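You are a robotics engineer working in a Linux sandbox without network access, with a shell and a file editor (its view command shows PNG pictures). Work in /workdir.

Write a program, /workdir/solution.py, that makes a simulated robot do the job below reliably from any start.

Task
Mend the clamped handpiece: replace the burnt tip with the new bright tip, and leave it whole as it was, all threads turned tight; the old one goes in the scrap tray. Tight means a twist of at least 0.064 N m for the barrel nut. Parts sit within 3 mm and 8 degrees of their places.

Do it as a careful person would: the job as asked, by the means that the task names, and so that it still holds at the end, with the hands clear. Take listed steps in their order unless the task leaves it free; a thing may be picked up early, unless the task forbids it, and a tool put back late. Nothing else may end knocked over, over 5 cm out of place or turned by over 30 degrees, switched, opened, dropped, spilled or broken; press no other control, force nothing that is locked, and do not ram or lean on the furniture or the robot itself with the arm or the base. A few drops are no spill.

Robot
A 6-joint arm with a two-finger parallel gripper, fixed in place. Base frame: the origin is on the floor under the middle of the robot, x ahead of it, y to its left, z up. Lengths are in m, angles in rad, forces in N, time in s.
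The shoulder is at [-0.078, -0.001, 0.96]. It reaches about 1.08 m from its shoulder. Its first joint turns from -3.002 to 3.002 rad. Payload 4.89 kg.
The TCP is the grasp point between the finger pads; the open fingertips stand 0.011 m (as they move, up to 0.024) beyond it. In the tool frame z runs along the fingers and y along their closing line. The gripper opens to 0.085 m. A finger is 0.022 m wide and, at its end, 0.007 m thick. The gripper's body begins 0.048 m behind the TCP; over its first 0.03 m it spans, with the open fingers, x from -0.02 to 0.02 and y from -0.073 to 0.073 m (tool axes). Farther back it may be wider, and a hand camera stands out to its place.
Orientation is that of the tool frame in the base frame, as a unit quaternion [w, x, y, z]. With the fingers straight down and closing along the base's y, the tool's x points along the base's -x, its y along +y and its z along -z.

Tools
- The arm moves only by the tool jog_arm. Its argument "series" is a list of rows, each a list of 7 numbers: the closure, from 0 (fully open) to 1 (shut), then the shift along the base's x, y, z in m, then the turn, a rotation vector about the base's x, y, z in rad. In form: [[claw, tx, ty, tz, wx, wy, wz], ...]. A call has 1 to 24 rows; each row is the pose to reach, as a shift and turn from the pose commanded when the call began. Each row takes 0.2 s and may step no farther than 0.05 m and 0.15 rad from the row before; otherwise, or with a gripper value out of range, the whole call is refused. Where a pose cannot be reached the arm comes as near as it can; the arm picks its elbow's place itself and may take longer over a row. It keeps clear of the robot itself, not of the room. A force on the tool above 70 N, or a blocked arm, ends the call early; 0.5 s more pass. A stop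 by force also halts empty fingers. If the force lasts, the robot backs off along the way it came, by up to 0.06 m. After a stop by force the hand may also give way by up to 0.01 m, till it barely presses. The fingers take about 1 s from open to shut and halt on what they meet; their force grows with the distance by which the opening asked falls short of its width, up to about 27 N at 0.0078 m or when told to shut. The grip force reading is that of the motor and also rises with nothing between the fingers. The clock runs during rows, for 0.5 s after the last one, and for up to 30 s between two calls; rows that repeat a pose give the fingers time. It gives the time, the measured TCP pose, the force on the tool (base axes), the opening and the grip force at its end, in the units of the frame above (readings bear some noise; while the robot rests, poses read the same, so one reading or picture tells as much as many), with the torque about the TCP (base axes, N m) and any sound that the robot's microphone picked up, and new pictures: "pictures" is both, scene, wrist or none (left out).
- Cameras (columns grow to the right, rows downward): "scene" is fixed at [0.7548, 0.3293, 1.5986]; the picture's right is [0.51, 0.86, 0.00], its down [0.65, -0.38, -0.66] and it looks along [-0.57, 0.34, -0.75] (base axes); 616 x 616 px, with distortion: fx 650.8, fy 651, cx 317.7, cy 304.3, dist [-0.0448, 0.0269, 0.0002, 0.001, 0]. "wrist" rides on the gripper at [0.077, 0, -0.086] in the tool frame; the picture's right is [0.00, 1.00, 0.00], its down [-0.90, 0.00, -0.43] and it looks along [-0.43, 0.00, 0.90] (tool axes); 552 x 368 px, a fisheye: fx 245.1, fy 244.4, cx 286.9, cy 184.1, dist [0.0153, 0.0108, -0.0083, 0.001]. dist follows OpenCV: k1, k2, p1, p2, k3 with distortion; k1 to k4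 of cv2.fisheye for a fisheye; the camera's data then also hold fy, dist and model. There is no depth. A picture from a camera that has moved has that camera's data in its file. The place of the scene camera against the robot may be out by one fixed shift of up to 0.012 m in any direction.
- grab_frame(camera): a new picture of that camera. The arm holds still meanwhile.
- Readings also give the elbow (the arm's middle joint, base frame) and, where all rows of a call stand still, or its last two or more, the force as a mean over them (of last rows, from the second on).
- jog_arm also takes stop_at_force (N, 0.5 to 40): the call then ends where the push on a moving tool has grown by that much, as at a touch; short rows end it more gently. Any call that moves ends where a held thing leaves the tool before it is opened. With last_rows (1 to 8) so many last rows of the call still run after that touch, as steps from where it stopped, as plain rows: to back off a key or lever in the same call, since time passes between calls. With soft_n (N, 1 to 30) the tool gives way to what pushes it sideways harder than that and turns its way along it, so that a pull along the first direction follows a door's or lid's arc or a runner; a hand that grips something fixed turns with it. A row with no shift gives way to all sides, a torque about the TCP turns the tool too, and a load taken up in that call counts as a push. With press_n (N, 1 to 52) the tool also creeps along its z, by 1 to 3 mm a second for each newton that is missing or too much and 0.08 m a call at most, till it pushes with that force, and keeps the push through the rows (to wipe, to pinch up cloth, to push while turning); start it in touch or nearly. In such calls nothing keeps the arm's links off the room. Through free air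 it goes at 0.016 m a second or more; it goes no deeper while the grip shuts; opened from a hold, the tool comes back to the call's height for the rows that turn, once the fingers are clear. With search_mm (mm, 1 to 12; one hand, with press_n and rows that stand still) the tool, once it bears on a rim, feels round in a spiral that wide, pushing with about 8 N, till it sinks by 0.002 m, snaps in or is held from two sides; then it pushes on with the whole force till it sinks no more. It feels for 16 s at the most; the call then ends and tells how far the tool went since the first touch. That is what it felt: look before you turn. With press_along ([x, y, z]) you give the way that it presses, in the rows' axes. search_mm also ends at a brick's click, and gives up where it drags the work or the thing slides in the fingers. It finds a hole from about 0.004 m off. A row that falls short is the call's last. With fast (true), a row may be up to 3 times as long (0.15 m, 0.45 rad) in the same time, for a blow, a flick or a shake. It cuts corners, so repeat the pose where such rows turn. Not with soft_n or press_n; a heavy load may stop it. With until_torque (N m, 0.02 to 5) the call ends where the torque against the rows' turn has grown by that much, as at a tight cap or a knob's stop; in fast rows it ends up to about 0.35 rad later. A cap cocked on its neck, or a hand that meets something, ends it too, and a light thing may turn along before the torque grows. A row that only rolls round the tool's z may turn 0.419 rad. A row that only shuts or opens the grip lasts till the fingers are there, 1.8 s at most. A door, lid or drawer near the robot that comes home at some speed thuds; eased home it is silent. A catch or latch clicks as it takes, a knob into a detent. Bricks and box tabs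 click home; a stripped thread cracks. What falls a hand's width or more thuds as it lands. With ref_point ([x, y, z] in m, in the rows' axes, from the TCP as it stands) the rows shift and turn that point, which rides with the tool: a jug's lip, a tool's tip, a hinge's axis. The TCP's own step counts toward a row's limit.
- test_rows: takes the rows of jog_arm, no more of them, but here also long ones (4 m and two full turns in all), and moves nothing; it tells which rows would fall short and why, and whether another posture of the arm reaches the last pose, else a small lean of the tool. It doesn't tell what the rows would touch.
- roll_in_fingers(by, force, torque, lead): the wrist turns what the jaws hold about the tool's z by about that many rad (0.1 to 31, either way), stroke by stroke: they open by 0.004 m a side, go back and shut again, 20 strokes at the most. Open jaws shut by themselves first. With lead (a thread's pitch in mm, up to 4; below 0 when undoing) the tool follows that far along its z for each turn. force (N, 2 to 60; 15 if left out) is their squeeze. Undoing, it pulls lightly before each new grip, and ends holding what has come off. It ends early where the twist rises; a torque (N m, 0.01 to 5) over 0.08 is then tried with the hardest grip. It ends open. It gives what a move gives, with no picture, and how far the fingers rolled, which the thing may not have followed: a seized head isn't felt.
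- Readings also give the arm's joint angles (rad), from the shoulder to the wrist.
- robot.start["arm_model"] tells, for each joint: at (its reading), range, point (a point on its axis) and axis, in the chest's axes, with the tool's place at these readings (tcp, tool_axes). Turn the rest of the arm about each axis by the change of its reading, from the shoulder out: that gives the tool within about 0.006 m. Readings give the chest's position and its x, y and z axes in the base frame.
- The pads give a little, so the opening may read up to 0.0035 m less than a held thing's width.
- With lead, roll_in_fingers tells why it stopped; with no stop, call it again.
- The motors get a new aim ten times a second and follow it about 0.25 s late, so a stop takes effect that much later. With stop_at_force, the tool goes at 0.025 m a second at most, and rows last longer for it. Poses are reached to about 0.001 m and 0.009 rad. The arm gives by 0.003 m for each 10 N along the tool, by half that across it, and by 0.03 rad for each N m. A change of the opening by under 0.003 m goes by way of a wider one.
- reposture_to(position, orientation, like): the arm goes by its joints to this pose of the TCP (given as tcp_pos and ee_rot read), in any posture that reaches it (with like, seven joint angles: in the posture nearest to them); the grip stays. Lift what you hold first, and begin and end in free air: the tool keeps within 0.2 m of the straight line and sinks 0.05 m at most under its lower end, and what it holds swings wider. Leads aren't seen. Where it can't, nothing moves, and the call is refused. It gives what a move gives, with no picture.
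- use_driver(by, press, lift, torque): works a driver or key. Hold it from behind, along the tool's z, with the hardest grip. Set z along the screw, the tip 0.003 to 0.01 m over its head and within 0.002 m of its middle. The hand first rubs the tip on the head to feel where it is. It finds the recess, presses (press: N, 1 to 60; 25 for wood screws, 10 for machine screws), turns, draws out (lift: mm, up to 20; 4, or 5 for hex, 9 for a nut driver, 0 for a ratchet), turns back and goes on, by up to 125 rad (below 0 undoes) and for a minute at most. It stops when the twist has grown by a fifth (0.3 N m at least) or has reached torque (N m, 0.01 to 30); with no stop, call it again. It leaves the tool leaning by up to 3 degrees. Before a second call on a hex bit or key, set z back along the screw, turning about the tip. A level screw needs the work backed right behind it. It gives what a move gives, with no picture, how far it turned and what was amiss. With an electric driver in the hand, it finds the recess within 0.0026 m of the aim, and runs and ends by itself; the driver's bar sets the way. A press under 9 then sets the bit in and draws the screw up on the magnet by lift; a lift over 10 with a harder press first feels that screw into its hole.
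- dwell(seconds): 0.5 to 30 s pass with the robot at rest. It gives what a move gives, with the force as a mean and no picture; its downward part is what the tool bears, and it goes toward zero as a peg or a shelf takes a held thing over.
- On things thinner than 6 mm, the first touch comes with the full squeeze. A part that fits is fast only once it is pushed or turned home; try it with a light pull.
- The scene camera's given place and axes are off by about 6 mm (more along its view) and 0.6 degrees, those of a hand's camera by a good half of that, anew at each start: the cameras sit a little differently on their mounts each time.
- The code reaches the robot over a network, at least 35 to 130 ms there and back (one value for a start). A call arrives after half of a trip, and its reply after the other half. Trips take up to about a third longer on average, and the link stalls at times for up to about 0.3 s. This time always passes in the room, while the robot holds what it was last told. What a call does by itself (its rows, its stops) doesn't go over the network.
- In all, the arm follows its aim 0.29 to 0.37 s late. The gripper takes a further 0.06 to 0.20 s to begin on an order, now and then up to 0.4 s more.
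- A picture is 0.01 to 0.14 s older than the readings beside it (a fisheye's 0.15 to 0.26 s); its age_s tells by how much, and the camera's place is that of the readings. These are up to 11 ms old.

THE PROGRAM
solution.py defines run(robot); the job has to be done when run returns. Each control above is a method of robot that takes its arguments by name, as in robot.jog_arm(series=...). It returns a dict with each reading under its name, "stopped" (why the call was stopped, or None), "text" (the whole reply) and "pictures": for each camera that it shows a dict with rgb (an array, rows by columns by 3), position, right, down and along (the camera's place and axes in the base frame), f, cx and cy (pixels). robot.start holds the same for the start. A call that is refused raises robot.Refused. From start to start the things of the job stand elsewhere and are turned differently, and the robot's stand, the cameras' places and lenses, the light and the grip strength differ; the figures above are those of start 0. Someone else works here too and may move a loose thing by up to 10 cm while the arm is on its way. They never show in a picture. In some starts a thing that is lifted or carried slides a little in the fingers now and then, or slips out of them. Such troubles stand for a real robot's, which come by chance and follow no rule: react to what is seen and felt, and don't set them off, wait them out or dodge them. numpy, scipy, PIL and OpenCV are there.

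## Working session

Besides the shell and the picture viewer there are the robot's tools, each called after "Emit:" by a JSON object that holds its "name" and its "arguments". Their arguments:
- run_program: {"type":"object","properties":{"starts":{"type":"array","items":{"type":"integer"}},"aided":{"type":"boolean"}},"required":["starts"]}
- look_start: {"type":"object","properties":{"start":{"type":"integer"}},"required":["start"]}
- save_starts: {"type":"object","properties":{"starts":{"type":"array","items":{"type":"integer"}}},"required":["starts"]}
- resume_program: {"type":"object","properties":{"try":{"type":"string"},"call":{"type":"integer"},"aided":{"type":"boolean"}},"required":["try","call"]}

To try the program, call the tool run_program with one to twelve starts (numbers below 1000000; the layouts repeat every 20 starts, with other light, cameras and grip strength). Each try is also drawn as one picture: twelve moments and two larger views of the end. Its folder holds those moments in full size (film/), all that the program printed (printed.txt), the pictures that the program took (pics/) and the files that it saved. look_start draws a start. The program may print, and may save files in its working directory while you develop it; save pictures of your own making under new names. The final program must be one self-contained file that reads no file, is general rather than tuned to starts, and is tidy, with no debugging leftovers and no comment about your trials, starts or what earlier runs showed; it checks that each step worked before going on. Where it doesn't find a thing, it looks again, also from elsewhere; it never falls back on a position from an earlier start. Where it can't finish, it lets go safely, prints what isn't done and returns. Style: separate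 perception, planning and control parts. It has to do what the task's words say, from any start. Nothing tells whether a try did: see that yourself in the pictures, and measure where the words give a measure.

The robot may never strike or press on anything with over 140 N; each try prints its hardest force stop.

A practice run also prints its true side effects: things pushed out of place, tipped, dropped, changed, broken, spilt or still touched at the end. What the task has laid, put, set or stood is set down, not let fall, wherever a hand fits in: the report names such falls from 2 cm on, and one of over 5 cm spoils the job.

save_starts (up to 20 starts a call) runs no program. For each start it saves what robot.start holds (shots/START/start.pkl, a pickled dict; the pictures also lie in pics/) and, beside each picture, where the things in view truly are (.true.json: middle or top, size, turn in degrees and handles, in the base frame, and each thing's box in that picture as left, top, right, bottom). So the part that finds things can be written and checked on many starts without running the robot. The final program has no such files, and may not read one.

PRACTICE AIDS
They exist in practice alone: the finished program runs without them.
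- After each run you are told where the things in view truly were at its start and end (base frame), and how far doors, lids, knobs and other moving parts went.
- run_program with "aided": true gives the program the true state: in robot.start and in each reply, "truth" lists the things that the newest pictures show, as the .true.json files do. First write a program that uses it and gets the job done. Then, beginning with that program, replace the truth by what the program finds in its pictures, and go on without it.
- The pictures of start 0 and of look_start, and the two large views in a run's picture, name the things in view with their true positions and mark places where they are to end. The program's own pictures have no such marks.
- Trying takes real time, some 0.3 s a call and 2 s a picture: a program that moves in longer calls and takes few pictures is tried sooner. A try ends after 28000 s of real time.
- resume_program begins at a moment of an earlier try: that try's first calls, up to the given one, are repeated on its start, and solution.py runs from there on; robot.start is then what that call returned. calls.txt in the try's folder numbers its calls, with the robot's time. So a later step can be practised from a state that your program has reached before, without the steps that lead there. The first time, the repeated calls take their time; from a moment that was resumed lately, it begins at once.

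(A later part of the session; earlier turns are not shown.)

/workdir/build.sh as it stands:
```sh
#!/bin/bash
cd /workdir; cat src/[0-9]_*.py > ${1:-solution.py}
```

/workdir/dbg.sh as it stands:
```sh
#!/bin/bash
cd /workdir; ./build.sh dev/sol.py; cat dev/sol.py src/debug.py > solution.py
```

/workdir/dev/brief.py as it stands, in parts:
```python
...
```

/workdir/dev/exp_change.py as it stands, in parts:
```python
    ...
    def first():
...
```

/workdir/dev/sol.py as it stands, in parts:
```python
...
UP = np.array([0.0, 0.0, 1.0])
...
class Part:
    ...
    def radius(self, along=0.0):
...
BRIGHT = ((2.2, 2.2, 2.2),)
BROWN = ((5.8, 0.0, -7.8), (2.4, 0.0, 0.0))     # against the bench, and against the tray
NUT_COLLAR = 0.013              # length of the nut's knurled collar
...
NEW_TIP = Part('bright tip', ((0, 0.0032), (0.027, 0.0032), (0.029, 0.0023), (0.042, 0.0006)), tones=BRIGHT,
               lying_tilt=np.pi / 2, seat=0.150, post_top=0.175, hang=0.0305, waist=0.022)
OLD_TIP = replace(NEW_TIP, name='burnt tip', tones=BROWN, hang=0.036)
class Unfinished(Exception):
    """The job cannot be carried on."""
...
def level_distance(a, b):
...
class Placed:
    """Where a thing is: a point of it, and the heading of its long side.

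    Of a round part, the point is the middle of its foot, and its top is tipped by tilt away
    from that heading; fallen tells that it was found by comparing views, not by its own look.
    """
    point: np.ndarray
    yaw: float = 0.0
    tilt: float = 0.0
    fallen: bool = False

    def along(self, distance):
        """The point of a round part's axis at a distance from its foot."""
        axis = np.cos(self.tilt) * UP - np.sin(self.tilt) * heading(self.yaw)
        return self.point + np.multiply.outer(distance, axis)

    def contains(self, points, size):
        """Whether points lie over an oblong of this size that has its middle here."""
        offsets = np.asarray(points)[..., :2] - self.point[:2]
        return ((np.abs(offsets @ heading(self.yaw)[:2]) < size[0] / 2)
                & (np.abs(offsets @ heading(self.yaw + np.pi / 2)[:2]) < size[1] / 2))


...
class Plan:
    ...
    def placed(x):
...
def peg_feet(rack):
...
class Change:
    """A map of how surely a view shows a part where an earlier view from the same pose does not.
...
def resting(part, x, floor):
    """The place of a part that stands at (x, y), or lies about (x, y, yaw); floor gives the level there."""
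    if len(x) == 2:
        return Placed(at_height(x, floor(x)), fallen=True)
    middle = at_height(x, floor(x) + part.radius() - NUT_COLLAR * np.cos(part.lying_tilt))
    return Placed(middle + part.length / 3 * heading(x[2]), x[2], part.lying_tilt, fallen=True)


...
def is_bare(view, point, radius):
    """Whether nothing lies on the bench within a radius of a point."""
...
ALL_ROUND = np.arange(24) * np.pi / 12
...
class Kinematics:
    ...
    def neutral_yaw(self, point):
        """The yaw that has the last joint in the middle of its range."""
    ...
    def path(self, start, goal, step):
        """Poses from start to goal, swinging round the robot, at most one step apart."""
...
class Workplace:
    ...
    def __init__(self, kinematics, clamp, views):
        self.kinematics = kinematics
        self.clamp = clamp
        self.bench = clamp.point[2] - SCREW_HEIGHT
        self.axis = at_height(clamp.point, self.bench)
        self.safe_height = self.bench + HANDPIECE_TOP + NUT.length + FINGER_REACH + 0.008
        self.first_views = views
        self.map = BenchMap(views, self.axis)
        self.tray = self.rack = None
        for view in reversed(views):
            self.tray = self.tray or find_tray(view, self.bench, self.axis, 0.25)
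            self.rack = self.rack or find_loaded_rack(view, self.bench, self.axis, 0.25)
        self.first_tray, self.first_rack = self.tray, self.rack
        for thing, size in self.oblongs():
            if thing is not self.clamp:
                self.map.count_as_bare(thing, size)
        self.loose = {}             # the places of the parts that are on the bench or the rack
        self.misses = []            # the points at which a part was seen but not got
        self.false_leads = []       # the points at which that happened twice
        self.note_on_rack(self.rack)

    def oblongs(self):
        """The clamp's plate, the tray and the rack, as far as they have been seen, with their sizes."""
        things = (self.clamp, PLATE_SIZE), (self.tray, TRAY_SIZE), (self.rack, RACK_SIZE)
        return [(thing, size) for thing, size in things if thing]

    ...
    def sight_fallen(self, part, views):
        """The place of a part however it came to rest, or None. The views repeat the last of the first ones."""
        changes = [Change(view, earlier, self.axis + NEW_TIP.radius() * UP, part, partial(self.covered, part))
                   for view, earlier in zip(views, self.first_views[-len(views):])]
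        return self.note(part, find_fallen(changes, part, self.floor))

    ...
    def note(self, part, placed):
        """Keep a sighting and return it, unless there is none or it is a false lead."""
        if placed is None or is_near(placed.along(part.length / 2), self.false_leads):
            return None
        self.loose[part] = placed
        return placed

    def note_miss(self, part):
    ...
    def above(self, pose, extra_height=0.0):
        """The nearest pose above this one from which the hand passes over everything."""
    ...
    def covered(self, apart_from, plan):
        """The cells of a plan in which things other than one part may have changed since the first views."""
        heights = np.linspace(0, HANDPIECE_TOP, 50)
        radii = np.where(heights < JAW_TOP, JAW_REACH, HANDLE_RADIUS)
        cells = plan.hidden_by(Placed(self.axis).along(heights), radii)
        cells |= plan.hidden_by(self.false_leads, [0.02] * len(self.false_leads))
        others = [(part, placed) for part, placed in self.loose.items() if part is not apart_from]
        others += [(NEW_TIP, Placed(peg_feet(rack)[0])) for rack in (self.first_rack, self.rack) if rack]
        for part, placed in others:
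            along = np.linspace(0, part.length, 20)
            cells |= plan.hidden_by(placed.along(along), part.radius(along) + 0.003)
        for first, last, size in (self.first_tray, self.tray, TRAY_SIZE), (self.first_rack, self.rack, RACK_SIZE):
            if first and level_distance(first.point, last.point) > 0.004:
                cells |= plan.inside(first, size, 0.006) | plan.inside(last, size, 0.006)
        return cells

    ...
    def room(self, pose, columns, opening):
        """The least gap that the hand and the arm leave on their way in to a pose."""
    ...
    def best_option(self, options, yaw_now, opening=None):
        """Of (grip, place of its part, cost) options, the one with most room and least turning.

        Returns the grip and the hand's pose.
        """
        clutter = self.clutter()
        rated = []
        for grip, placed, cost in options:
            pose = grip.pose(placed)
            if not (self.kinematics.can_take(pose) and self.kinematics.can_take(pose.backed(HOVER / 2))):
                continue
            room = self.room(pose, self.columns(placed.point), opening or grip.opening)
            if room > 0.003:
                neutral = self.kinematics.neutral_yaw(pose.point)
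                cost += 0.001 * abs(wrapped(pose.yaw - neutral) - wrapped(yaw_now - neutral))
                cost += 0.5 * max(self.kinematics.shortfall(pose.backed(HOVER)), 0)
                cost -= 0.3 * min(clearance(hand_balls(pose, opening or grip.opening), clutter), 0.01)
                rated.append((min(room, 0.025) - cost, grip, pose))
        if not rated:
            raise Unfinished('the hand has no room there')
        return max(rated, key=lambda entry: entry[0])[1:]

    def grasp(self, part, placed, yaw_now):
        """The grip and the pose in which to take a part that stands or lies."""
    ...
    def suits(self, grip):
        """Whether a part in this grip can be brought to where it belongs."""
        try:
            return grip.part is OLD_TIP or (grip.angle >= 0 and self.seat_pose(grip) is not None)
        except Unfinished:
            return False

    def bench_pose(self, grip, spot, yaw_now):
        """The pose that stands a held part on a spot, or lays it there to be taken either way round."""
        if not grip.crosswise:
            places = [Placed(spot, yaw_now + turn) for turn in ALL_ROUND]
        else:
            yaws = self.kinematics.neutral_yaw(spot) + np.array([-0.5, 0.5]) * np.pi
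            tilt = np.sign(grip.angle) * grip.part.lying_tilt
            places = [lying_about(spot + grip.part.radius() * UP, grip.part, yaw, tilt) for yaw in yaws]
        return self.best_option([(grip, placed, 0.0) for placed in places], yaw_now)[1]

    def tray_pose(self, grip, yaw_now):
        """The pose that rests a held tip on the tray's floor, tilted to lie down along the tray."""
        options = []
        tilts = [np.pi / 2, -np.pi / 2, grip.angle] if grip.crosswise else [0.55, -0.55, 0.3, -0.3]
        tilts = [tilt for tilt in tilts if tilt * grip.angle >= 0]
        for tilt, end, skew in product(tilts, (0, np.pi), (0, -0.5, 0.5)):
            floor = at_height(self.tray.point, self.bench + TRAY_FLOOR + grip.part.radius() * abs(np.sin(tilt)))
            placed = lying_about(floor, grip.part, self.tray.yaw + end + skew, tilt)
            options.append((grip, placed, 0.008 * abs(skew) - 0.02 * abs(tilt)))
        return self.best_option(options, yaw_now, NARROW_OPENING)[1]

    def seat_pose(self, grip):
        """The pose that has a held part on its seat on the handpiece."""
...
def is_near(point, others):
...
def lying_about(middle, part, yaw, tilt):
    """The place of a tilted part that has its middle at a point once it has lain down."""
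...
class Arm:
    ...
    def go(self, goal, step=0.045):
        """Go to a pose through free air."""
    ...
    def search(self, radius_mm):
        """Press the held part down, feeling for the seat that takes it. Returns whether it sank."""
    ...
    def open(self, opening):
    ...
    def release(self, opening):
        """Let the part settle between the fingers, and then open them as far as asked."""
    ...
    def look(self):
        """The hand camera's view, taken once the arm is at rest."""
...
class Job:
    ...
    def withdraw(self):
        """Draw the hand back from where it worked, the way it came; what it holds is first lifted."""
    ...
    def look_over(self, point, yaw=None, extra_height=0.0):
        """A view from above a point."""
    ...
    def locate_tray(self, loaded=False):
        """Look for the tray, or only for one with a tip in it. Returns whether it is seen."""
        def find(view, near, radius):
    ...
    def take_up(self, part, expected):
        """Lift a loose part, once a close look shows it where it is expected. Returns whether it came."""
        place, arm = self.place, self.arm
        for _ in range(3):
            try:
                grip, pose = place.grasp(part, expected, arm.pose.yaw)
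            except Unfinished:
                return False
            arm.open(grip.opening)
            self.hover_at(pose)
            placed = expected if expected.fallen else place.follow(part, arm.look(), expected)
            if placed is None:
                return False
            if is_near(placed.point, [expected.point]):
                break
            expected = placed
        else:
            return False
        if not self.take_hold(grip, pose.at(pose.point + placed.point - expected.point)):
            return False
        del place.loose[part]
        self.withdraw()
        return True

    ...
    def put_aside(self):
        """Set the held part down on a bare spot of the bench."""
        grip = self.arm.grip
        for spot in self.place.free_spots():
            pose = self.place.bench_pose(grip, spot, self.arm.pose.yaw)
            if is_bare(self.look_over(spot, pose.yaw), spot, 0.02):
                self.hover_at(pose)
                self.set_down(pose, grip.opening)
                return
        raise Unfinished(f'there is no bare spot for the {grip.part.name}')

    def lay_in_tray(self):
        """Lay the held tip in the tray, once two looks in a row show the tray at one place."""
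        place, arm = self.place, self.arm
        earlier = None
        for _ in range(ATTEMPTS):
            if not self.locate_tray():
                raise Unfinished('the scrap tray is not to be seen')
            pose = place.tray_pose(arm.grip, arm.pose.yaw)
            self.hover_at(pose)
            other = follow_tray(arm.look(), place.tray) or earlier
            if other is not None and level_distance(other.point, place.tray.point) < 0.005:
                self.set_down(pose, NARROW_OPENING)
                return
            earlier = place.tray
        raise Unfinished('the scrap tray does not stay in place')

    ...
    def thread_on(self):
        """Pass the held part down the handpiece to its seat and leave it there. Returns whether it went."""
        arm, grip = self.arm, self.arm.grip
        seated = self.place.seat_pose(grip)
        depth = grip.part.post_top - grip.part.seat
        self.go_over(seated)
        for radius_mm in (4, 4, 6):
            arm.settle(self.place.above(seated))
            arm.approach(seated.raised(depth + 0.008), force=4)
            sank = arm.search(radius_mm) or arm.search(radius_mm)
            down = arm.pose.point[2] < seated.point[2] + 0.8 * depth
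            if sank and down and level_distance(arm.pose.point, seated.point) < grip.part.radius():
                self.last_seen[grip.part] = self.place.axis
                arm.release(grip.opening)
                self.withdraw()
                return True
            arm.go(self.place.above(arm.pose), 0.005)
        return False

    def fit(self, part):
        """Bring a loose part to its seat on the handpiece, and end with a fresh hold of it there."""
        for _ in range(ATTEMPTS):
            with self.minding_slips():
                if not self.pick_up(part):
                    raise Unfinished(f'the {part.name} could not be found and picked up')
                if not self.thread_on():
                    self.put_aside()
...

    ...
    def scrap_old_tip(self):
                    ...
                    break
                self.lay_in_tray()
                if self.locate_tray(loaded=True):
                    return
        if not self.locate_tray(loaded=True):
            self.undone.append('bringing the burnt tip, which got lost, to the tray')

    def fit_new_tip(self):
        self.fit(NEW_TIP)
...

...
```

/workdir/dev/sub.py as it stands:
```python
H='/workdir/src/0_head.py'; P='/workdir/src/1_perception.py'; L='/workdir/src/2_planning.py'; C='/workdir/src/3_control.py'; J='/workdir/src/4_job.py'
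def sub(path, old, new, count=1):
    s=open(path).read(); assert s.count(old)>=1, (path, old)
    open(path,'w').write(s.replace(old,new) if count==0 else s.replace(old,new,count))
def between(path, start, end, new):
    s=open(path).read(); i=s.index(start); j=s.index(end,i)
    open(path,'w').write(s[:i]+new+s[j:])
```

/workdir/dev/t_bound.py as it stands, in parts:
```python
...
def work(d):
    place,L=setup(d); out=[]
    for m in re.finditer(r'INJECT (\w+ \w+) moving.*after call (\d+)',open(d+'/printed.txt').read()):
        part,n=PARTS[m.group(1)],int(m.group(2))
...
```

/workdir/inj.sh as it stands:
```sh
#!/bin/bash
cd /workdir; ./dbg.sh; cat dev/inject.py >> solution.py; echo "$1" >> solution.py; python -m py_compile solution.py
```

```bash
cd /workdir && for f in runs/*/printed.txt; do n=$(grep -c "slipped" $f); i=$(grep -c INJECT $f); if [ $n -gt $i ]; then echo "$f: $(grep -E 'slipped|INJECT' $f | sed 's/Note: the //; s/ out of the fingers.//; s/ moving.*//' | tr '\n' ';')"; fi; done; ls runs | wc -l
```

```text
runs/025_start22/printed.txt: INJECT burnt tip lying [-0.09   0.093  0.037] after call 74;burnt tip slipped;burnt tip slipped;INJECT bright tip lying [0.128 0.083 0.033] after call 295;bright tip slipped;bright tip slipped;bright tip slipped;
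runs/032_start44/printed.txt: barrel nut slipped;
runs/033_start22/printed.txt: bright tip slipped;
runs/036_start28/printed.txt: INJECT barrel nut;barrel nut slipped;INJECT burnt tip;burnt tip slipped;INJECT bright tip;bright tip slipped;barrel nut slipped;
runs/038_start23/printed.txt: INJECT barrel nut;barrel nut slipped;INJECT burnt tip;burnt tip slipped;burnt tip slipped;INJECT bright tip;bright tip slipped;bright tip slipped;
runs/038_start24/printed.txt: INJECT barrel nut;barrel nut slipped;INJECT burnt tip;burnt tip slipped;bright tip slipped;INJECT bright tip;bright tip slipped;
runs/038_start36/printed.txt: INJECT barrel nut;barrel nut slipped;INJECT burnt tip;burnt tip slipped;burnt tip slipped;INJECT bright tip;bright tip slipped;
151
```

```bash
cd /workdir && echo == 33; python dev/brief.py runs/038_start33 'bright tip' 190 290; tail -12 runs/038_start33/trace.txt | cut -c1-200; echo == 23; python dev/brief.py runs/038_start23 'barrel nut' 36 68;  python dev/brief.py runs/038_start23 'bright tip' 270 420; python dev/brief.py runs/038_start23 'barrel nut' 420 520; echo == 22; python dev/brief.py runs/038_start22 'bright tip' 150 220
```

```text
== 33

  193 fit_new_tip>fit>_drop [0.7703, 0.2406, 1.0368] w 0.034  THUD 
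  200 grip_on_axis>take_hold>approach [0.7693, 0.2402, 0.9409] w 0.0289   
  203 take_hold>close>open [0.7703, 0.2396, 0.9409] w 0.004   [211 over [0.721, 0.153, 0.772] 56.0 89] [214 over] [217 over] [220 over] [223 over] 
  230 take_up>take_hold>approach [0.7379, 0.1477, 0.7986] w 0.0179   
  233 take_up>take_hold>feel_down [0.7326, 0.1469, 0.7948] w 0.0179 STOP  
  234 take_up>take_hold>feel_down [0.7325, 0.1471, 0.7948] w 0.0179 STOP  
  236 take_hold>close>open [0.7338, 0.1467, 0.795] w 0.006   
  238 take_up>take_hold>close [0.7339, 0.1467, 0.7952] w 0.0059   
  247 fit>thread_on>search [0.7518, 0.2371, 0.9255] w 0.0059 STOP  
  248 fit>thread_on>search [0.7518, 0.2371, 0.9255] w 0.0059   
  257 fit>thread_on>search [0.7518, 0.2369, 0.9257] w 0.0059 STOP  
  258 fit>thread_on>search [0.7518, 0.2369, 0.9257] w 0.0059   
  264 fit>thread_on>search [0.7517, 0.2371, 0.9255] w 0.0059 STOP  
  265 fit>thread_on>search [0.7517, 0.2371, 0.9255] w 0.0059   [271 v [0.825, 0.248, 1.012] 113.0 127] [274 v [0.742, 0.237, 1.049] 113.0 127] [277 v [0.767, 0.264, 1.052] 23.0 127] [281 v [0.773, 0.214, 1.052] -158.0 127] [284 v [0.855, 0.246, 1.053] 113.0 127] [285 over] 
274 debug_look>views_about>look_over>look PIC [('bright tip', [0.742, 0.237, 1.049], 113.0, 127), ('barrel nut', [0.893, 0.443, 0.767], 88.0, 96), ('burnt tip', [0.855, 0.159, 0.767], 0.0, 90), ('scra
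275 debug_look>views_about>look_over>go_over  t682.1 p[0.7662, 0.2683, 1.0781] F[-0.4, 0.1, 0.1] w0.0059 j7 1.609 g26.8 
276 debug_look>views_about>look_over>look  t683.2 p[0.7663, 0.2681, 1.0784] F[-0.12, 0.12, 0.15] w0.0059 j7 1.607 g27.1 
277 debug_look>views_about>look_over>look PIC [('bright tip', [0.767, 0.264, 1.052], 23.0, 127), ('barrel nut', [0.893, 0.443, 0.767], 88.0, 96), ('burnt tip', [0.855, 0.159, 0.767], 0.0, 90), ('scrap
278 debug_look>views_about>look_over>go_over  t688.5 p[0.774, 0.2169, 1.0774] F[0.8, -0.1, -0.7] w0.0059 j7 -1.222 g26.8 
279 debug_look>views_about>look_over>go_over  t689.9 p[0.7738, 0.2098, 1.0782] F[0.0, -0.4, -0.2] w0.0059 j7 -1.611 g26.8 
280 debug_look>views_about>look_over>look  t691.1 p[0.7739, 0.2098, 1.0782] F[-0.01, 0.1, 0.27] w0.0059 j7 -1.609 g26.8 
281 debug_look>views_about>look_over>look PIC [('bright tip', [0.773, 0.214, 1.052], -158.0, 127), ('barrel nut', [0.893, 0.443, 0.767], 88.0, 96), ('burnt tip', [0.855, 0.159, 0.767], 0.0, 90), ('scr
282 debug_look>views_about>look_over>go_over  t694.7 p[0.8512, 0.2451, 1.079] F[0.4, 0.0, -0.6] w0.0059 j7 -0.014 g27.1 
283 debug_look>views_about>look_over>look  t695.8 p[0.8513, 0.2451, 1.0791] F[-0.35, 0.05, -0.05] w0.0059 j7 -0.016 g26.6 
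284 debug_look>views_about>look_over>look PIC [('bright tip', [0.855, 0.246, 1.053], 113.0, 127), ('barrel nut', [0.893, 0.443, 0.767], 88.0, 96), ('burnt tip', [0.855, 0.159, 0.767], 0.0, 90), ('scra
285 debug_look>look_at_scene PIC [('bright tip', [0.855, 0.246, 1.053], 113.0, 127), ('barrel nut', [0.893, 0.443, 0.767], 88.0, 96), ('burnt tip', [0.855, 0.159, 0.767], 0.0, 90), ('scrap', [0.855, 0
== 23

  37 take_nut_off>_drop [0.5521, -0.3607, 1.0362] w 0.0342  THUD 
  44 grip_on_axis>take_hold>approach [0.608, -0.3398, 0.9306] w 0.04   
  45 grip_on_axis>take_hold>approach [0.6088, -0.3393, 0.9168] w 0.04   
  46 take_hold>close>open [0.6087, -0.3393, 0.9168] w 0.0128   [53 v [0.549, -0.316, 0.787] -1.0 0] [56 over] 
  59 grip_on_axis>take_hold>approach [0.6095, -0.3406, 0.9446] w 0.0287   
  61 take_hold>close>open [0.6082, -0.3394, 0.9454] w 0.0067   
  63 grip_on_axis>take_hold>close [0.6082, -0.3394, 0.9454] w 0.0063   
  68 scrap_old_tip>_drop [0.6114, -0.4236, 1.0369] w 0.0339  THUD 

  271 fit_new_tip>fit>_drop [0.6073, -0.3405, 1.0362] w 0.0341  THUD 
  278 grip_on_axis>take_hold>approach [0.6085, -0.3397, 0.939] w 0.0287   
  279 take_hold>close>open [0.6085, -0.3397, 0.9391] w 0.0041   [287 over [0.522, -0.507, 0.766] -12.0 109] [290 over] [293 over] [296 over] [299 over] 
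  307 take_up>take_hold>approach [0.5151, -0.5139, 0.7872] w 0.0186   
  310 take_up>take_hold>feel_down [0.5175, -0.512, 0.7865] w 0.0183 STOP  
  311 take_up>take_hold>feel_down [0.5175, -0.512, 0.7865] w 0.0183 STOP  
  313 take_hold>close>open [0.5169, -0.5116, 0.7876] w 0.0066   
  315 take_up>take_hold>close [0.5169, -0.5116, 0.7876] w 0.0064   
  323 fit>thread_on>search [0.5813, -0.3161, 0.8922] w 0.0064   
  324 fit>thread_on>search [0.5768, -0.3124, 0.8379] w 0.0064   
  335 fit>thread_on>search [0.5834, -0.3141, 0.8934] w 0.0064   
  336 fit>thread_on>search [0.5796, -0.3099, 0.8389] w 0.0064   
  343 fit>thread_on>search [0.5816, -0.3171, 0.8964] w 0.0057   
  344 fit>thread_on>search [0.5762, -0.3146, 0.8619] w 0.0 STOP  
  345 fit>thread_on>search [0.5761, -0.3146, 0.862] w 0.0   
  351 grip_on_axis>take_hold>approach [0.6092, -0.3388, 0.9384] w 0.0291   
  355 take_hold>close>open [0.6083, -0.3392, 0.94] w 0.0039   [363 over [0.502, -0.367, 0.763] -121.0 90] [366 over] [369 over] [372 over] [375 over] 
  382 take_up>take_hold>approach [0.5023, -0.3658, 0.7895] w 0.0244   
  386 take_up>take_hold>feel_down [0.5024, -0.366, 0.7863] w 0.0244 STOP  
  387 take_up>take_hold>feel_down [0.5024, -0.366, 0.7863] w 0.0244 STOP  
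  389 take_hold>close>open [0.5025, -0.3659, 0.7877] w 0.006   
  391 take_up>take_hold>close [0.5025, -0.3662, 0.7866] w 0.0064   
  399 fit>thread_on>search [0.5919, -0.3223, 0.9307] w 0.0064   
  400 fit>thread_on>search [0.5924, -0.322, 0.9307] w 0.0064 STOP  
  401 fit>thread_on>search [0.5924, -0.322, 0.9307] w 0.0064   
  410 grip_on_axis>take_hold>approach [0.609, -0.3394, 0.9409] w 0.0287   
  412 take_hold>close>open [0.6081, -0.3397, 0.9401] w 0.0059   
  414 grip_on_axis>take_hold>close [0.6084, -0.3396, 0.9392] w 0.006   
  415 fit_new_tip>feel_down [0.6084, -0.3394, 0.9392] w 0.006 STOP  
  417 fit_new_tip>feel_down [0.6084, -0.3394, 0.9392] w 0.006 STOP  
[425 v [0.549, -0.315, 0.787] -1.0 0] [428 over] [434 close] [439 v] [442 over] [448 close] [453 v] [456 v] [459 v] [463 v] [466 v] [471 over] [474 over] [477 over] [480 over] [483 over] [487 v] [490 v] [493 v] [497 v] [500 v] [501 over] 
== 22

  152 fit_new_tip>fit>_drop [0.7193, 0.1876, 1.0386] w 0.0342  THUD 
  159 grip_on_axis>take_hold>approach [0.7201, 0.1901, 0.9396] w 0.0289   
  162 take_hold>close>open [0.7201, 0.1897, 0.941] w 0.0038   [170 over [0.725, 0.167, 0.789] -78.0 0] [173 over] [176 over] [179 over] [182 over] [186 v] [189 v] [192 v] [196 v] [199 v] [202 v] [205 v] [208 v] [212 v] [215 v] [216 over None] 
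```

```bash
cd /workdir && cat > /tmp/e4.py <<'E'
import sys; sys.path.insert(0,'dev')
from sub import *
sub(P,"from that heading; fallen tells that it was found by comparing views, not by its own look.","from that heading; final tells that a closer look would show it no better.")
sub(P,"    fallen: bool = False","    final: bool = False"); sub(P,"fallen=True","final=True",0)
sub(H,"BROWN = ((5.8, 0.0, -7.8), (2.4, 0.0, 0.0))     # against the bench, and against the tray","BROWN = ((5.8, 0.0, -7.8), (2.4, 0.0, 0.0))     # against the bench, and against lighter things")
# planning
between(L,"        self.tray = self.rack = None\n","        for thing, size in self.oblongs():\n            if thing is not self.clamp",'''        self.tray = self.first_tray = self.in_views(find_tray, views, self.axis, 0.25)
        self.rack = self.first_rack = self.in_views(find_loaded_rack, views, self.axis, 0.25)
''')
sub(L,"    def oblongs(self):",'''    def in_views(self, find, views, near, radius):
        """What a finder of oblongs finds in the latest of the views that shows it, or None."""
        return next(filter(None, (find(view, self.bench, near, radius) for view in reversed(views))), None)

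    def oblongs(self):''')
sub(L,'''        changes = [Change(view''','''        self.tray = self.tray and (self.in_views(find_tray, views, self.tray.point, 0.11) or self.tray)
        self.rack = self.rack and (self.in_views(find_rack, views, self.rack.point, 0.11) or self.rack)
        changes = [Change(view''')
sub(L,'''        self.loose[part] = placed
        return placed
''','''        placed.final |= is_near(placed.along(part.length / 2), self.misses)
        self.loose[part] = placed
        return placed
''')
sub(L,"        others += [(NEW_TIP, Placed(peg_feet(rack)[0])) for rack in (self.first_rack, self.rack) if rack]\n",
      "        if self.first_rack:\n            others.append((NEW_TIP, Placed(peg_feet(self.first_rack)[0])))\n")
sub(L,"if first and level_distance(first.point, last.point) > 0.004:","if first and level_distance(first.point, last.point) + 0.04 * abs(np.sin(first.yaw - last.yaw)) > 0.002:")
sub(L,"        Returns the grip and the hand's pose.\n","        Returns the grip and the hand's pose, or None for both if there is no room.\n")
sub(L,'''        if not rated:
            raise Unfinished('the hand has no room there')
        return max(rated, key=lambda entry: entry[0])[1:]
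''','''        return max(rated, key=lambda entry: entry[0])[1:] if rated else (None, None)
''')
sub(L,'''        try:
            return grip.part is OLD_TIP or (grip.angle >= 0 and self.seat_pose(grip) is not None)
        except Unfinished:
            return False
''','''        return grip.part is OLD_TIP or (grip.angle >= 0 and self.seat_pose(grip) is not None)
''')
between(L,'''        if not grip.crosswise:
            places = [Placed(spot''',"    def tray_pose(",'''        if not grip.crosswise:
            return self.best_option([(grip, Placed(spot, yaw_now + turn), 0.0) for turn in ALL_ROUND], yaw_now)[1]
        middle, neutral = spot + grip.part.radius() * UP, self.kinematics.neutral_yaw(spot)
        tilt = np.sign(grip.angle) * grip.part.lying_tilt
        options = [(grip, lying_about(middle, grip.part, neutral + turn, tilt), 0.05 * abs(np.cos(turn)))
                   for turn in ALL_ROUND]
        return self.best_option(options, yaw_now)[1]

''')
# job
sub(J,'''            try:
                grip, pose = place.grasp(part, expected, arm.pose.yaw)
            except Unfinished:
                return False
''','''            grip, pose = place.grasp(part, expected, arm.pose.yaw)
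            if grip is None:
                return False
''')
sub(J,"expected.fallen","expected.final")
sub(J,"            if is_bare(self.look_over(spot, pose.yaw), spot, 0.02):","            if pose is not None and is_bare(self.look_over(spot, pose.yaw), spot, 0.02):")
sub(J,'''            pose = place.tray_pose(arm.grip, arm.pose.yaw)
''','''            pose = place.tray_pose(arm.grip, arm.pose.yaw)
            if pose is None:
                raise Unfinished('the hand has no room over the scrap tray')
''')
between(J,"            sank = arm.search(radius_mm) or","    def fit(self, part):",'''            sank = arm.search(radius_mm)
            gone_past = arm.pose.point[2] < seated.point[2] - 0.02
            sank = not gone_past and (sank or arm.search(radius_mm))
            down = arm.pose.point[2] < seated.point[2] + 0.8 * depth
            if sank and down and level_distance(arm.pose.point, seated.point) < grip.part.radius():
                self.last_seen[grip.part] = self.place.axis
                arm.release(grip.opening)
                self.withdraw()
                return True
            arm.go(self.place.above(arm.pose), 0.005)
            if gone_past:
                break
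        return False

''')
between(J,"                self.lay_in_tray()\n","    def fit_new_tip(",'''                self.lay_in_tray()
            if self.locate_tray(loaded=True):
                return
        self.undone.append('bringing the burnt tip, which got lost, to the tray')

''')
E
python /tmp/e4.py; ./build.sh dev/sol.py; python - <<'E'
import re,glob
# heights at which successful searches ended, against the seat
for kind in ('fit_new_tip','put_nut_back'):
    z=[]
    for f in glob.glob('/workdir/runs/03[2-8]*/trace.txt'):
        for l in open(f):
            if 'thread_on>search ' in l and kind in l and 'sank' in l:
                z.append(float(re.search(r'p\[[^,]*, [^,]*, ([^\]]*)\]',l).group(1)))
    import numpy as np
    print(kind,len(z),np.round(np.percentile(z,[0,5,25,50,75,100]),4))
E
```

```text
fit_new_tip 37 [0.9255 0.9257 0.9307 0.9403 0.9407 0.9413]
put_nut_back 27 [0.9151 0.9157 0.9167 0.917  0.9176 0.932 ]
```

```bash
cd /workdir && ./inj.sh "_hook('lay_in_tray', {'burnt tip': 'moving'}); _hook('thread_on', {'bright tip': 'moving'}); _hook('put_aside', {'barrel nut': 'moving'})"
```

```text
(no output)
```

Emit:
{"name": "run_program", "arguments": {"starts": [23,33,45,47,49,50,52,55,57,58], "aided": true}}

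```text
start 23: the program ran to its end; ended at 1825 s after 781 calls; force stops 0; side effects: it scrap was pushed out of place; picture: runs/039_start23/film.png
truly, at the start (base frame, m): bright tip middle [0.551, -0.496, 0.79], turned -52.0 degrees; barrel nut middle [0.608, -0.339, 0.913], turned -45.0 degrees; burnt tip middle [0.608, -0.339, 0.931], turned -45.0 degrees; scrap top [0.612, -0.424, 0.764], turned 120.0 degrees
truly, at the end (base frame, m): bright tip middle [0.608, -0.339, 0.931], turned -170.0 degrees; barrel nut middle [0.608, -0.339, 0.913], turned 156.0 degrees; burnt tip middle [0.588, -0.384, 0.763], turned -100.0 degrees; scrap top [0.686, -0.453, 0.764], turned 13.0 degrees; scrap tray middle [0.686, -0.453, 0.769], turned 13.0 degrees; dead board middle [0.778, -0.325, 0.761], turned 141.0 degrees; charger plug middle [0.704, -0.216, 0.802], turned 135.0 degrees; donor board middle [0.827, -0.375, 0.761], turned 138.0 degrees; tip rack middle [0.538, -0.479, 0.77], turned -53.0 degrees; phone cell middle [0.898, -0.46, 0.763], turned 131.0 degrees; white usb-a plug middle [0.911, -0.345, 0.764], turned 108.0 degrees; charger cord middle [0.875, -0.233, 0.78]; phone cell middle [0.951, -0.506, 0.763], turned 131.0 degrees; cleaning rag middle [0.973, -0.334, 0.764]; wire offcut middle [1.01, -0.366, 0.764], turned 135.0 degrees
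INJECT barrel nut moving [-0.119 -0.022  0.278] after call 38
Note: the barrel nut slipped out of the fingers.
INJECT burnt tip moving [ 0.006 -0.088  0.277] after call 97
Note: the burnt tip slipped out of the fingers.
INJECT bright tip moving [ 0.001 -0.001  0.277] after call 374
Note: the bright tip slipped out of the fingers.
Note: the barrel nut slipped out of the fingers.
Not done: bringing the burnt tip, which got lost, to the tray.

start 33: the program ran to its end; ended at 1270 s after 490 calls; force stops 0; side effects: it old was dropped, not set down; picture: runs/039_start33/film.png
truly, at the start (base frame, m): bright tip middle [0.735, 0.135, 0.79], turned -37.0 degrees; barrel nut middle [0.77, 0.24, 0.913], turned 0.0 degrees; burnt tip middle [0.77, 0.24, 0.931], turned 0.0 degrees; scrap top [0.855, 0.16, 0.764], turned 0.0 degrees
truly, at the end (base frame, m): bright tip middle [0.77, 0.24, 0.931], turned 36.0 degrees; barrel nut middle [0.77, 0.24, 0.913], turned 98.0 degrees; scrap top [0.855, 0.16, 0.764], turned 0.0 degrees; charger plug middle [0.75, 0.395, 0.802], turned 180.0 degrees; scrap tray middle [0.855, 0.16, 0.769], turned 0.0 degrees; dead board middle [0.88, 0.37, 0.761], turned -174.0 degrees; tip rack middle [0.717, 0.148, 0.77], turned -37.0 degrees; donor board middle [0.95, 0.37, 0.761], turned -177.0 degrees; phone cell middle [1.06, 0.36, 0.763], turned 176.0 degrees; charger cord middle [0.883, 0.503, 0.78]; white usb-a plug middle [0.988, 0.45, 0.764], turned 153.0 degrees; phone cell middle [1.13, 0.365, 0.763], turned 176.0 degrees; cleaning rag middle [1.024, 0.502, 0.764]
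INJECT barrel nut moving [0.08  0.061 0.278] after call 37
Note: the barrel nut slipped out of the fingers.
INJECT burnt tip moving [ 0.084 -0.078  0.277] after call 96
Note: the burnt tip slipped out of the fingers.
INJECT bright tip moving [0.001 0.001 0.277] after call 198
Note: the bright tip slipped out of the fingers.
Note: the bright tip slipped out of the fingers.
Not done: bringing the burnt tip, which got lost, to the tray.

start 45: the program ran to its end; ended at 899 s after 304 calls; force stops 0; side effects: it old was dropped, not set down; picture: runs/039_start45/film.png
truly, at the start (base frame, m): bright tip middle [0.599, 0.087, 0.79], turned 7.0 degrees; barrel nut middle [0.62, 0.24, 0.913], turned 0.0 degrees; burnt tip middle [0.62, 0.24, 0.931], turned 0.0 degrees; scrap top [0.706, 0.201, 0.764], turned 127.0 degrees
truly, at the end (base frame, m): bright tip middle [0.62, 0.24, 0.931], turned -99.0 degrees; barrel nut middle [0.62, 0.24, 0.913], turned 97.0 degrees; burnt tip middle [0.713, 0.189, 0.767], turned -31.0 degrees; scrap top [0.71, 0.19, 0.764], turned 125.0 degrees; charger plug middle [0.6, 0.395, 0.802], turned 180.0 degrees; scrap tray middle [0.71, 0.19, 0.769], turned 125.0 degrees; tip rack middle [0.578, 0.085, 0.77], turned 7.0 degrees; dead board middle [0.73, 0.37, 0.761], turned -174.0 degrees; donor board middle [0.8, 0.37, 0.761], turned -177.0 degrees; charger cord middle [0.733, 0.503, 0.78]; white usb-a plug middle [0.838, 0.45, 0.764], turned 153.0 degrees; phone cell middle [0.91, 0.36, 0.763], turned 176.0 degrees
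INJECT barrel nut moving [0.188 0.026 0.277] after call 40
Note: the barrel nut slipped out of the fingers.
INJECT burnt tip moving [ 0.085 -0.04   0.278] after call 68
Note: the burnt tip slipped out of the fingers.
INJECT bright tip moving [-0.001 -0.001  0.278] after call 177
Note: the bright tip slipped out of the fingers.
Done: the bright tip is fitted, the nut is tight and the burnt tip is in the tray.

start 47: the program ran to its end; ended at 768 s after 328 calls; force stops 0; side effects: none; picture: runs/039_start47/film.png
truly, at the start (base frame, m): bright tip middle [0.399, 0.536, 0.79], turned 53.0 degrees; barrel nut middle [0.269, 0.608, 0.913], turned 45.0 degrees; burnt tip middle [0.269, 0.608, 0.931], turned 45.0 degrees; scrap top [0.344, 0.658, 0.764], turned 9.0 degrees
truly, at the end (base frame, m): bright tip middle [0.322, 0.604, 0.763], turned 37.0 degrees; barrel nut middle [0.481, 0.646, 0.767], turned 38.0 degrees; burnt tip middle [0.342, 0.659, 0.767], turned 10.0 degrees; scrap top [0.344, 0.659, 0.764], turned 8.0 degrees; scrap tray middle [0.344, 0.659, 0.769], turned 8.0 degrees; charger plug middle [0.145, 0.704, 0.802], turned -135.0 degrees; dead board middle [0.255, 0.778, 0.761], turned -129.0 degrees; donor board middle [0.304, 0.827, 0.761], turned -132.0 degrees; phone cell middle [0.389, 0.898, 0.763], turned -139.0 degrees; white usb-a plug middle [0.274, 0.911, 0.764], turned -162.0 degrees; tip rack middle [0.386, 0.518, 0.77], turned 52.0 degrees; charger cord middle [0.162, 0.875, 0.78]; phone cell middle [0.435, 0.951, 0.763], turned -139.0 degrees; cleaning rag middle [0.263, 0.973, 0.764]
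INJECT barrel nut moving [ 0.018 -0.118  0.278] after call 43
Note: the barrel nut slipped out of the fingers.
INJECT burnt tip moving [0.075 0.05  0.277] after call 104
Note: the burnt tip slipped out of the fingers.
INJECT bright tip moving [-0.003  0.001  0.277] after call 208
Note: the bright tip slipped out of the fingers.
Stopped: the bright tip could not be found and picked up.
Not done: fitting the bright tip; screwing the barrel nut tight.

start 49: the program ran to its end; ended at 827 s after 359 calls; force stops 0; side effects: none; picture: runs/039_start49/film.png
truly, at the start (base frame, m): bright tip middle [0.684, 0.107, 0.79], turned 20.0 degrees; barrel nut middle [0.72, 0.19, 0.913], turned 0.0 degrees; burnt tip middle [0.72, 0.19, 0.931], turned 0.0 degrees; scrap top [0.76, 0.117, 0.764], turned 4.0 degrees; tip rack middle [0.663, 0.099, 0.77], turned 20.0 degrees
truly, at the end (base frame, m): bright tip middle [0.72, 0.19, 0.931], turned 15.0 degrees; barrel nut middle [0.767, 0.179, 0.787], turned -166.0 degrees; burnt tip middle [0.713, 0.096, 0.763], turned -46.0 degrees; scrap top [0.761, 0.117, 0.764], turned 5.0 degrees; scrap tray middle [0.761, 0.117, 0.769], turned 5.0 degrees; dead board middle [0.83, 0.32, 0.761], turned -174.0 degrees; charger plug middle [0.7, 0.345, 0.802], turned 180.0 degrees; donor board middle [0.9, 0.32, 0.761], turned -177.0 degrees; phone cell middle [1.01, 0.31, 0.763], turned 176.0 degrees; tip rack middle [0.663, 0.1, 0.77], turned 22.0 degrees; white usb-a plug middle [0.938, 0.401, 0.764], turned 153.0 degrees; charger cord middle [0.833, 0.454, 0.78]; phone cell middle [1.08, 0.315, 0.763], turned 176.0 degrees; cleaning rag middle [0.974, 0.452, 0.764]
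INJECT barrel nut moving [ 0.152 -0.06   0.278] after call 42
Note: the barrel nut slipped out of the fingers.
INJECT burnt tip moving [ 0.039 -0.073  0.277] after call 78
Note: the burnt tip slipped out of the fingers.
INJECT bright tip moving [0.    0.001 0.277] after call 200
Note: the bright tip slipped out of the fingers.
Stopped: the barrel nut could not be found and picked up.
Not done: bringing the burnt tip, which got lost, to the tray; screwing the barrel nut tight.

start 50: the program ran to its end; ended at 750 s after 314 calls; force stops 0; side effects: it old was dropped, not set down; picture: runs/039_start50/film.png
truly, at the start (base frame, m): bright tip middle [0.78, 0.127, 0.79], turned 1.0 degrees; barrel nut middle [0.72, 0.19, 0.913], turned 0.0 degrees; scrap top [0.763, 0.046, 0.764], turned -85.0 degrees
truly, at the end (base frame, m): bright tip middle [0.765, 0.165, 0.763], turned 15.0 degrees; barrel nut middle [0.719, 0.109, 0.769], turned -148.0 degrees; burnt tip middle [0.775, 0.187, 0.763], turned 57.0 degrees; scrap top [0.763, 0.046, 0.764], turned -85.0 degrees; tip rack middle [0.758, 0.127, 0.77], turned 2.0 degrees; charger plug middle [0.7, 0.345, 0.802], turned 180.0 degrees; dead board middle [0.83, 0.32, 0.761], turned -174.0 degrees; donor board middle [0.9, 0.32, 0.761], turned -177.0 degrees; scrap tray middle [0.763, 0.046, 0.769], turned -85.0 degrees; phone cell middle [1.01, 0.31, 0.763], turned 176.0 degrees; white usb-a plug middle [0.938, 0.401, 0.764], turned 153.0 degrees; charger cord middle [0.833, 0.454, 0.78]; phone cell middle [1.08, 0.315, 0.763], turned 176.0 degrees; cleaning rag middle [0.974, 0.452, 0.764]; wire offcut middle [1.023, 0.456, 0.764], turned -180.0 degrees
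INJECT barrel nut moving [-0.025 -0.054  0.277] after call 38
Note: the barrel nut slipped out of the fingers.
INJECT burnt tip moving [ 0.042 -0.142  0.28 ] after call 99
Note: the burnt tip slipped out of the fingers.
INJECT bright tip moving [-0.001 -0.     0.277] after call 204
Note: the bright tip slipped out of the fingers.
Stopped: the bright tip could not be found and picked up.
Not done: bringing the burnt tip, which got lost, to the tray; fitting the bright tip; screwing the barrel nut tight.

start 52: the program ran to its end; ended at 357 s after 106 calls; force stops 0; side effects: none; picture: runs/039_start52/film.png
truly, at the start (base frame, m): bright tip middle [0.456, 0.57, 0.79], turned 43.0 degrees; barrel nut middle [0.375, 0.643, 0.913], turned 45.0 degrees; burnt tip middle [0.375, 0.643, 0.931], turned 45.0 degrees; scrap top [0.437, 0.718, 0.764], turned 72.0 degrees
truly, at the end (base frame, m): bright tip middle [0.456, 0.57, 0.79], turned 43.0 degrees; barrel nut middle [0.761, 0.776, 0.767], turned 122.0 degrees; burnt tip middle [0.375, 0.643, 0.931], turned 45.0 degrees; scrap top [0.437, 0.718, 0.764], turned 72.0 degrees; scrap tray middle [0.437, 0.718, 0.769], turned 72.0 degrees; charger plug middle [0.251, 0.739, 0.802], turned -135.0 degrees; dead board middle [0.361, 0.813, 0.761], turned -129.0 degrees; donor board middle [0.41, 0.863, 0.761], turned -132.0 degrees; tip rack middle [0.44, 0.555, 0.77], turned 43.0 degrees; phone cell middle [0.495, 0.933, 0.763], turned -139.0 degrees; white usb-a plug middle [0.38, 0.947, 0.764], turned -162.0 degrees; charger cord middle [0.268, 0.91, 0.78]; phone cell middle [0.541, 0.986, 0.763], turned -139.0 degrees; cleaning rag middle [0.369, 1.009, 0.764]
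INJECT barrel nut moving [0.071 0.006 0.277] after call 39
Note: the barrel nut slipped out of the fingers.
Stopped: the barrel nut is not to be seen on the bench.
Not done: taking the barrel nut off; scrapping the burnt tip; fitting the bright tip; screwing the barrel nut tight.

start 55: the program ran to its end; ended at 984 s after 359 calls; force stops 0; side effects: it old on the floor; picture: runs/039_start55/film.png
truly, at the start (base frame, m): bright tip middle [0.443, 0.589, 0.79], turned 45.0 degrees; barrel nut middle [0.41, 0.679, 0.913], turned 45.0 degrees; burnt tip middle [0.41, 0.679, 0.931], turned 45.0 degrees; scrap top [0.53, 0.626, 0.764], turned -71.0 degrees
truly, at the end (base frame, m): bright tip middle [0.41, 0.679, 0.931], turned 167.0 degrees; barrel nut middle [0.41, 0.679, 0.913], turned 172.0 degrees; scrap top [0.53, 0.626, 0.764], turned -72.0 degrees; charger plug middle [0.286, 0.774, 0.802], turned -135.0 degrees; scrap tray middle [0.53, 0.626, 0.769], turned -72.0 degrees; dead board middle [0.396, 0.849, 0.761], turned -129.0 degrees; tip rack middle [0.427, 0.574, 0.77], turned 45.0 degrees; donor board middle [0.445, 0.898, 0.761], turned -132.0 degrees; charger cord middle [0.304, 0.945, 0.78]; phone cell middle [0.53, 0.969, 0.763], turned -139.0 degrees; white usb-a plug middle [0.415, 0.982, 0.764], turned -162.0 degrees; phone cell middle [0.576, 1.022, 0.763], turned -139.0 degrees
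INJECT barrel nut moving [0.111 0.031 0.277] after call 46
Note: the barrel nut slipped out of the fingers.
INJECT burnt tip moving [ 0.12  -0.053  0.279] after call 78
Note: the burnt tip slipped out of the fingers.
INJECT bright tip moving [-0.002  0.001  0.278] after call 142
Note: the bright tip slipped out of the fingers.
Not done: bringing the burnt tip, which got lost, to the tray.

start 57: the program ran to its end; ended at 817 s after 339 calls; force stops 0; side effects: it old was dropped, not set down; picture: runs/039_start57/film.png
truly, at the start (base frame, m): bright tip middle [0.763, 0.113, 0.79], turned -8.0 degrees; barrel nut middle [0.77, 0.24, 0.913], turned 0.0 degrees; scrap top [0.852, 0.196, 0.764], turned 118.0 degrees
truly, at the end (base frame, m): bright tip middle [0.77, 0.24, 0.931], turned 168.0 degrees; barrel nut middle [0.846, 0.246, 0.777], turned 38.0 degrees; burnt tip middle [0.839, 0.188, 0.767], turned 25.0 degrees; scrap top [0.852, 0.196, 0.764], turned 117.0 degrees; scrap tray middle [0.852, 0.196, 0.769], turned 117.0 degrees; charger plug middle [0.75, 0.395, 0.802], turned 180.0 degrees; dead board middle [0.88, 0.37, 0.761], turned -174.0 degrees; donor board middle [0.95, 0.37, 0.761], turned -177.0 degrees; tip rack middle [0.741, 0.116, 0.77], turned -7.0 degrees; phone cell middle [1.06, 0.36, 0.763], turned 176.0 degrees; charger cord middle [0.883, 0.504, 0.78]; white usb-a plug middle [0.988, 0.451, 0.764], turned 153.0 degrees; phone cell middle [1.13, 0.365, 0.763], turned 176.0 degrees; cleaning rag middle [1.024, 0.502, 0.764]
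INJECT barrel nut moving [0.081 0.061 0.277] after call 37
Note: the barrel nut slipped out of the fingers.
INJECT burnt tip moving [ 0.082 -0.044  0.277] after call 97
Note: the burnt tip slipped out of the fingers.
INJECT bright tip moving [-0.    -0.     0.279] after call 128
Note: the bright tip slipped out of the fingers.
Stopped: the barrel nut could not be found and picked up.
Not done: screwing the barrel nut tight.

start 58: the program ran to its end; ended at 1147 s after 440 calls; force stops 0; side effects: none; picture: runs/039_start58/film.png
truly, at the start (base frame, m): bright tip middle [0.326, 0.681, 0.79], turned -94.0 degrees; barrel nut middle [0.44, 0.68, 0.913], turned -90.0 degrees; burnt tip middle [0.44, 0.68, 0.931], turned -90.0 degrees; scrap top [0.445, 0.589, 0.764], turned 146.0 degrees; phone cell middle [0.565, 0.32, 0.763], turned 86.0 degrees; phone cell middle [0.56, 0.39, 0.763], turned 86.0 degrees; parts tray middle [0.565, 0.18, 0.766], turned 92.0 degrees
truly, at the end (base frame, m): bright tip middle [0.44, 0.68, 0.931], turned -108.0 degrees; barrel nut middle [0.44, 0.68, 0.913], turned 163.0 degrees; burnt tip middle [0.447, 0.592, 0.767], turned 146.0 degrees; scrap top [0.445, 0.589, 0.764], turned 146.0 degrees; charger plug middle [0.595, 0.7, 0.802], turned 90.0 degrees; scrap tray middle [0.445, 0.589, 0.769], turned 146.0 degrees; tip rack middle [0.328, 0.703, 0.77], turned -94.0 degrees; dead board middle [0.57, 0.57, 0.761], turned 96.0 degrees; donor board middle [0.57, 0.5, 0.761], turned 93.0 degrees; charger cord middle [0.704, 0.567, 0.78]; white usb-a plug middle [0.651, 0.462, 0.764], turned 63.0 degrees; phone cell middle [0.56, 0.39, 0.763], turned 86.0 degrees
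INJECT barrel nut moving [-0.074 -0.066  0.278] after call 65
Note: the barrel nut slipped out of the fingers.
INJECT burnt tip moving [ 0.005 -0.09   0.277] after call 122
Note: the burnt tip slipped out of the fingers.
INJECT bright tip moving [-0.    -0.001  0.278] after call 224
Note: the bright tip slipped out of the fingers.
Done: the bright tip is fitted, the nut is tight and the burnt tip is in the tray.
```

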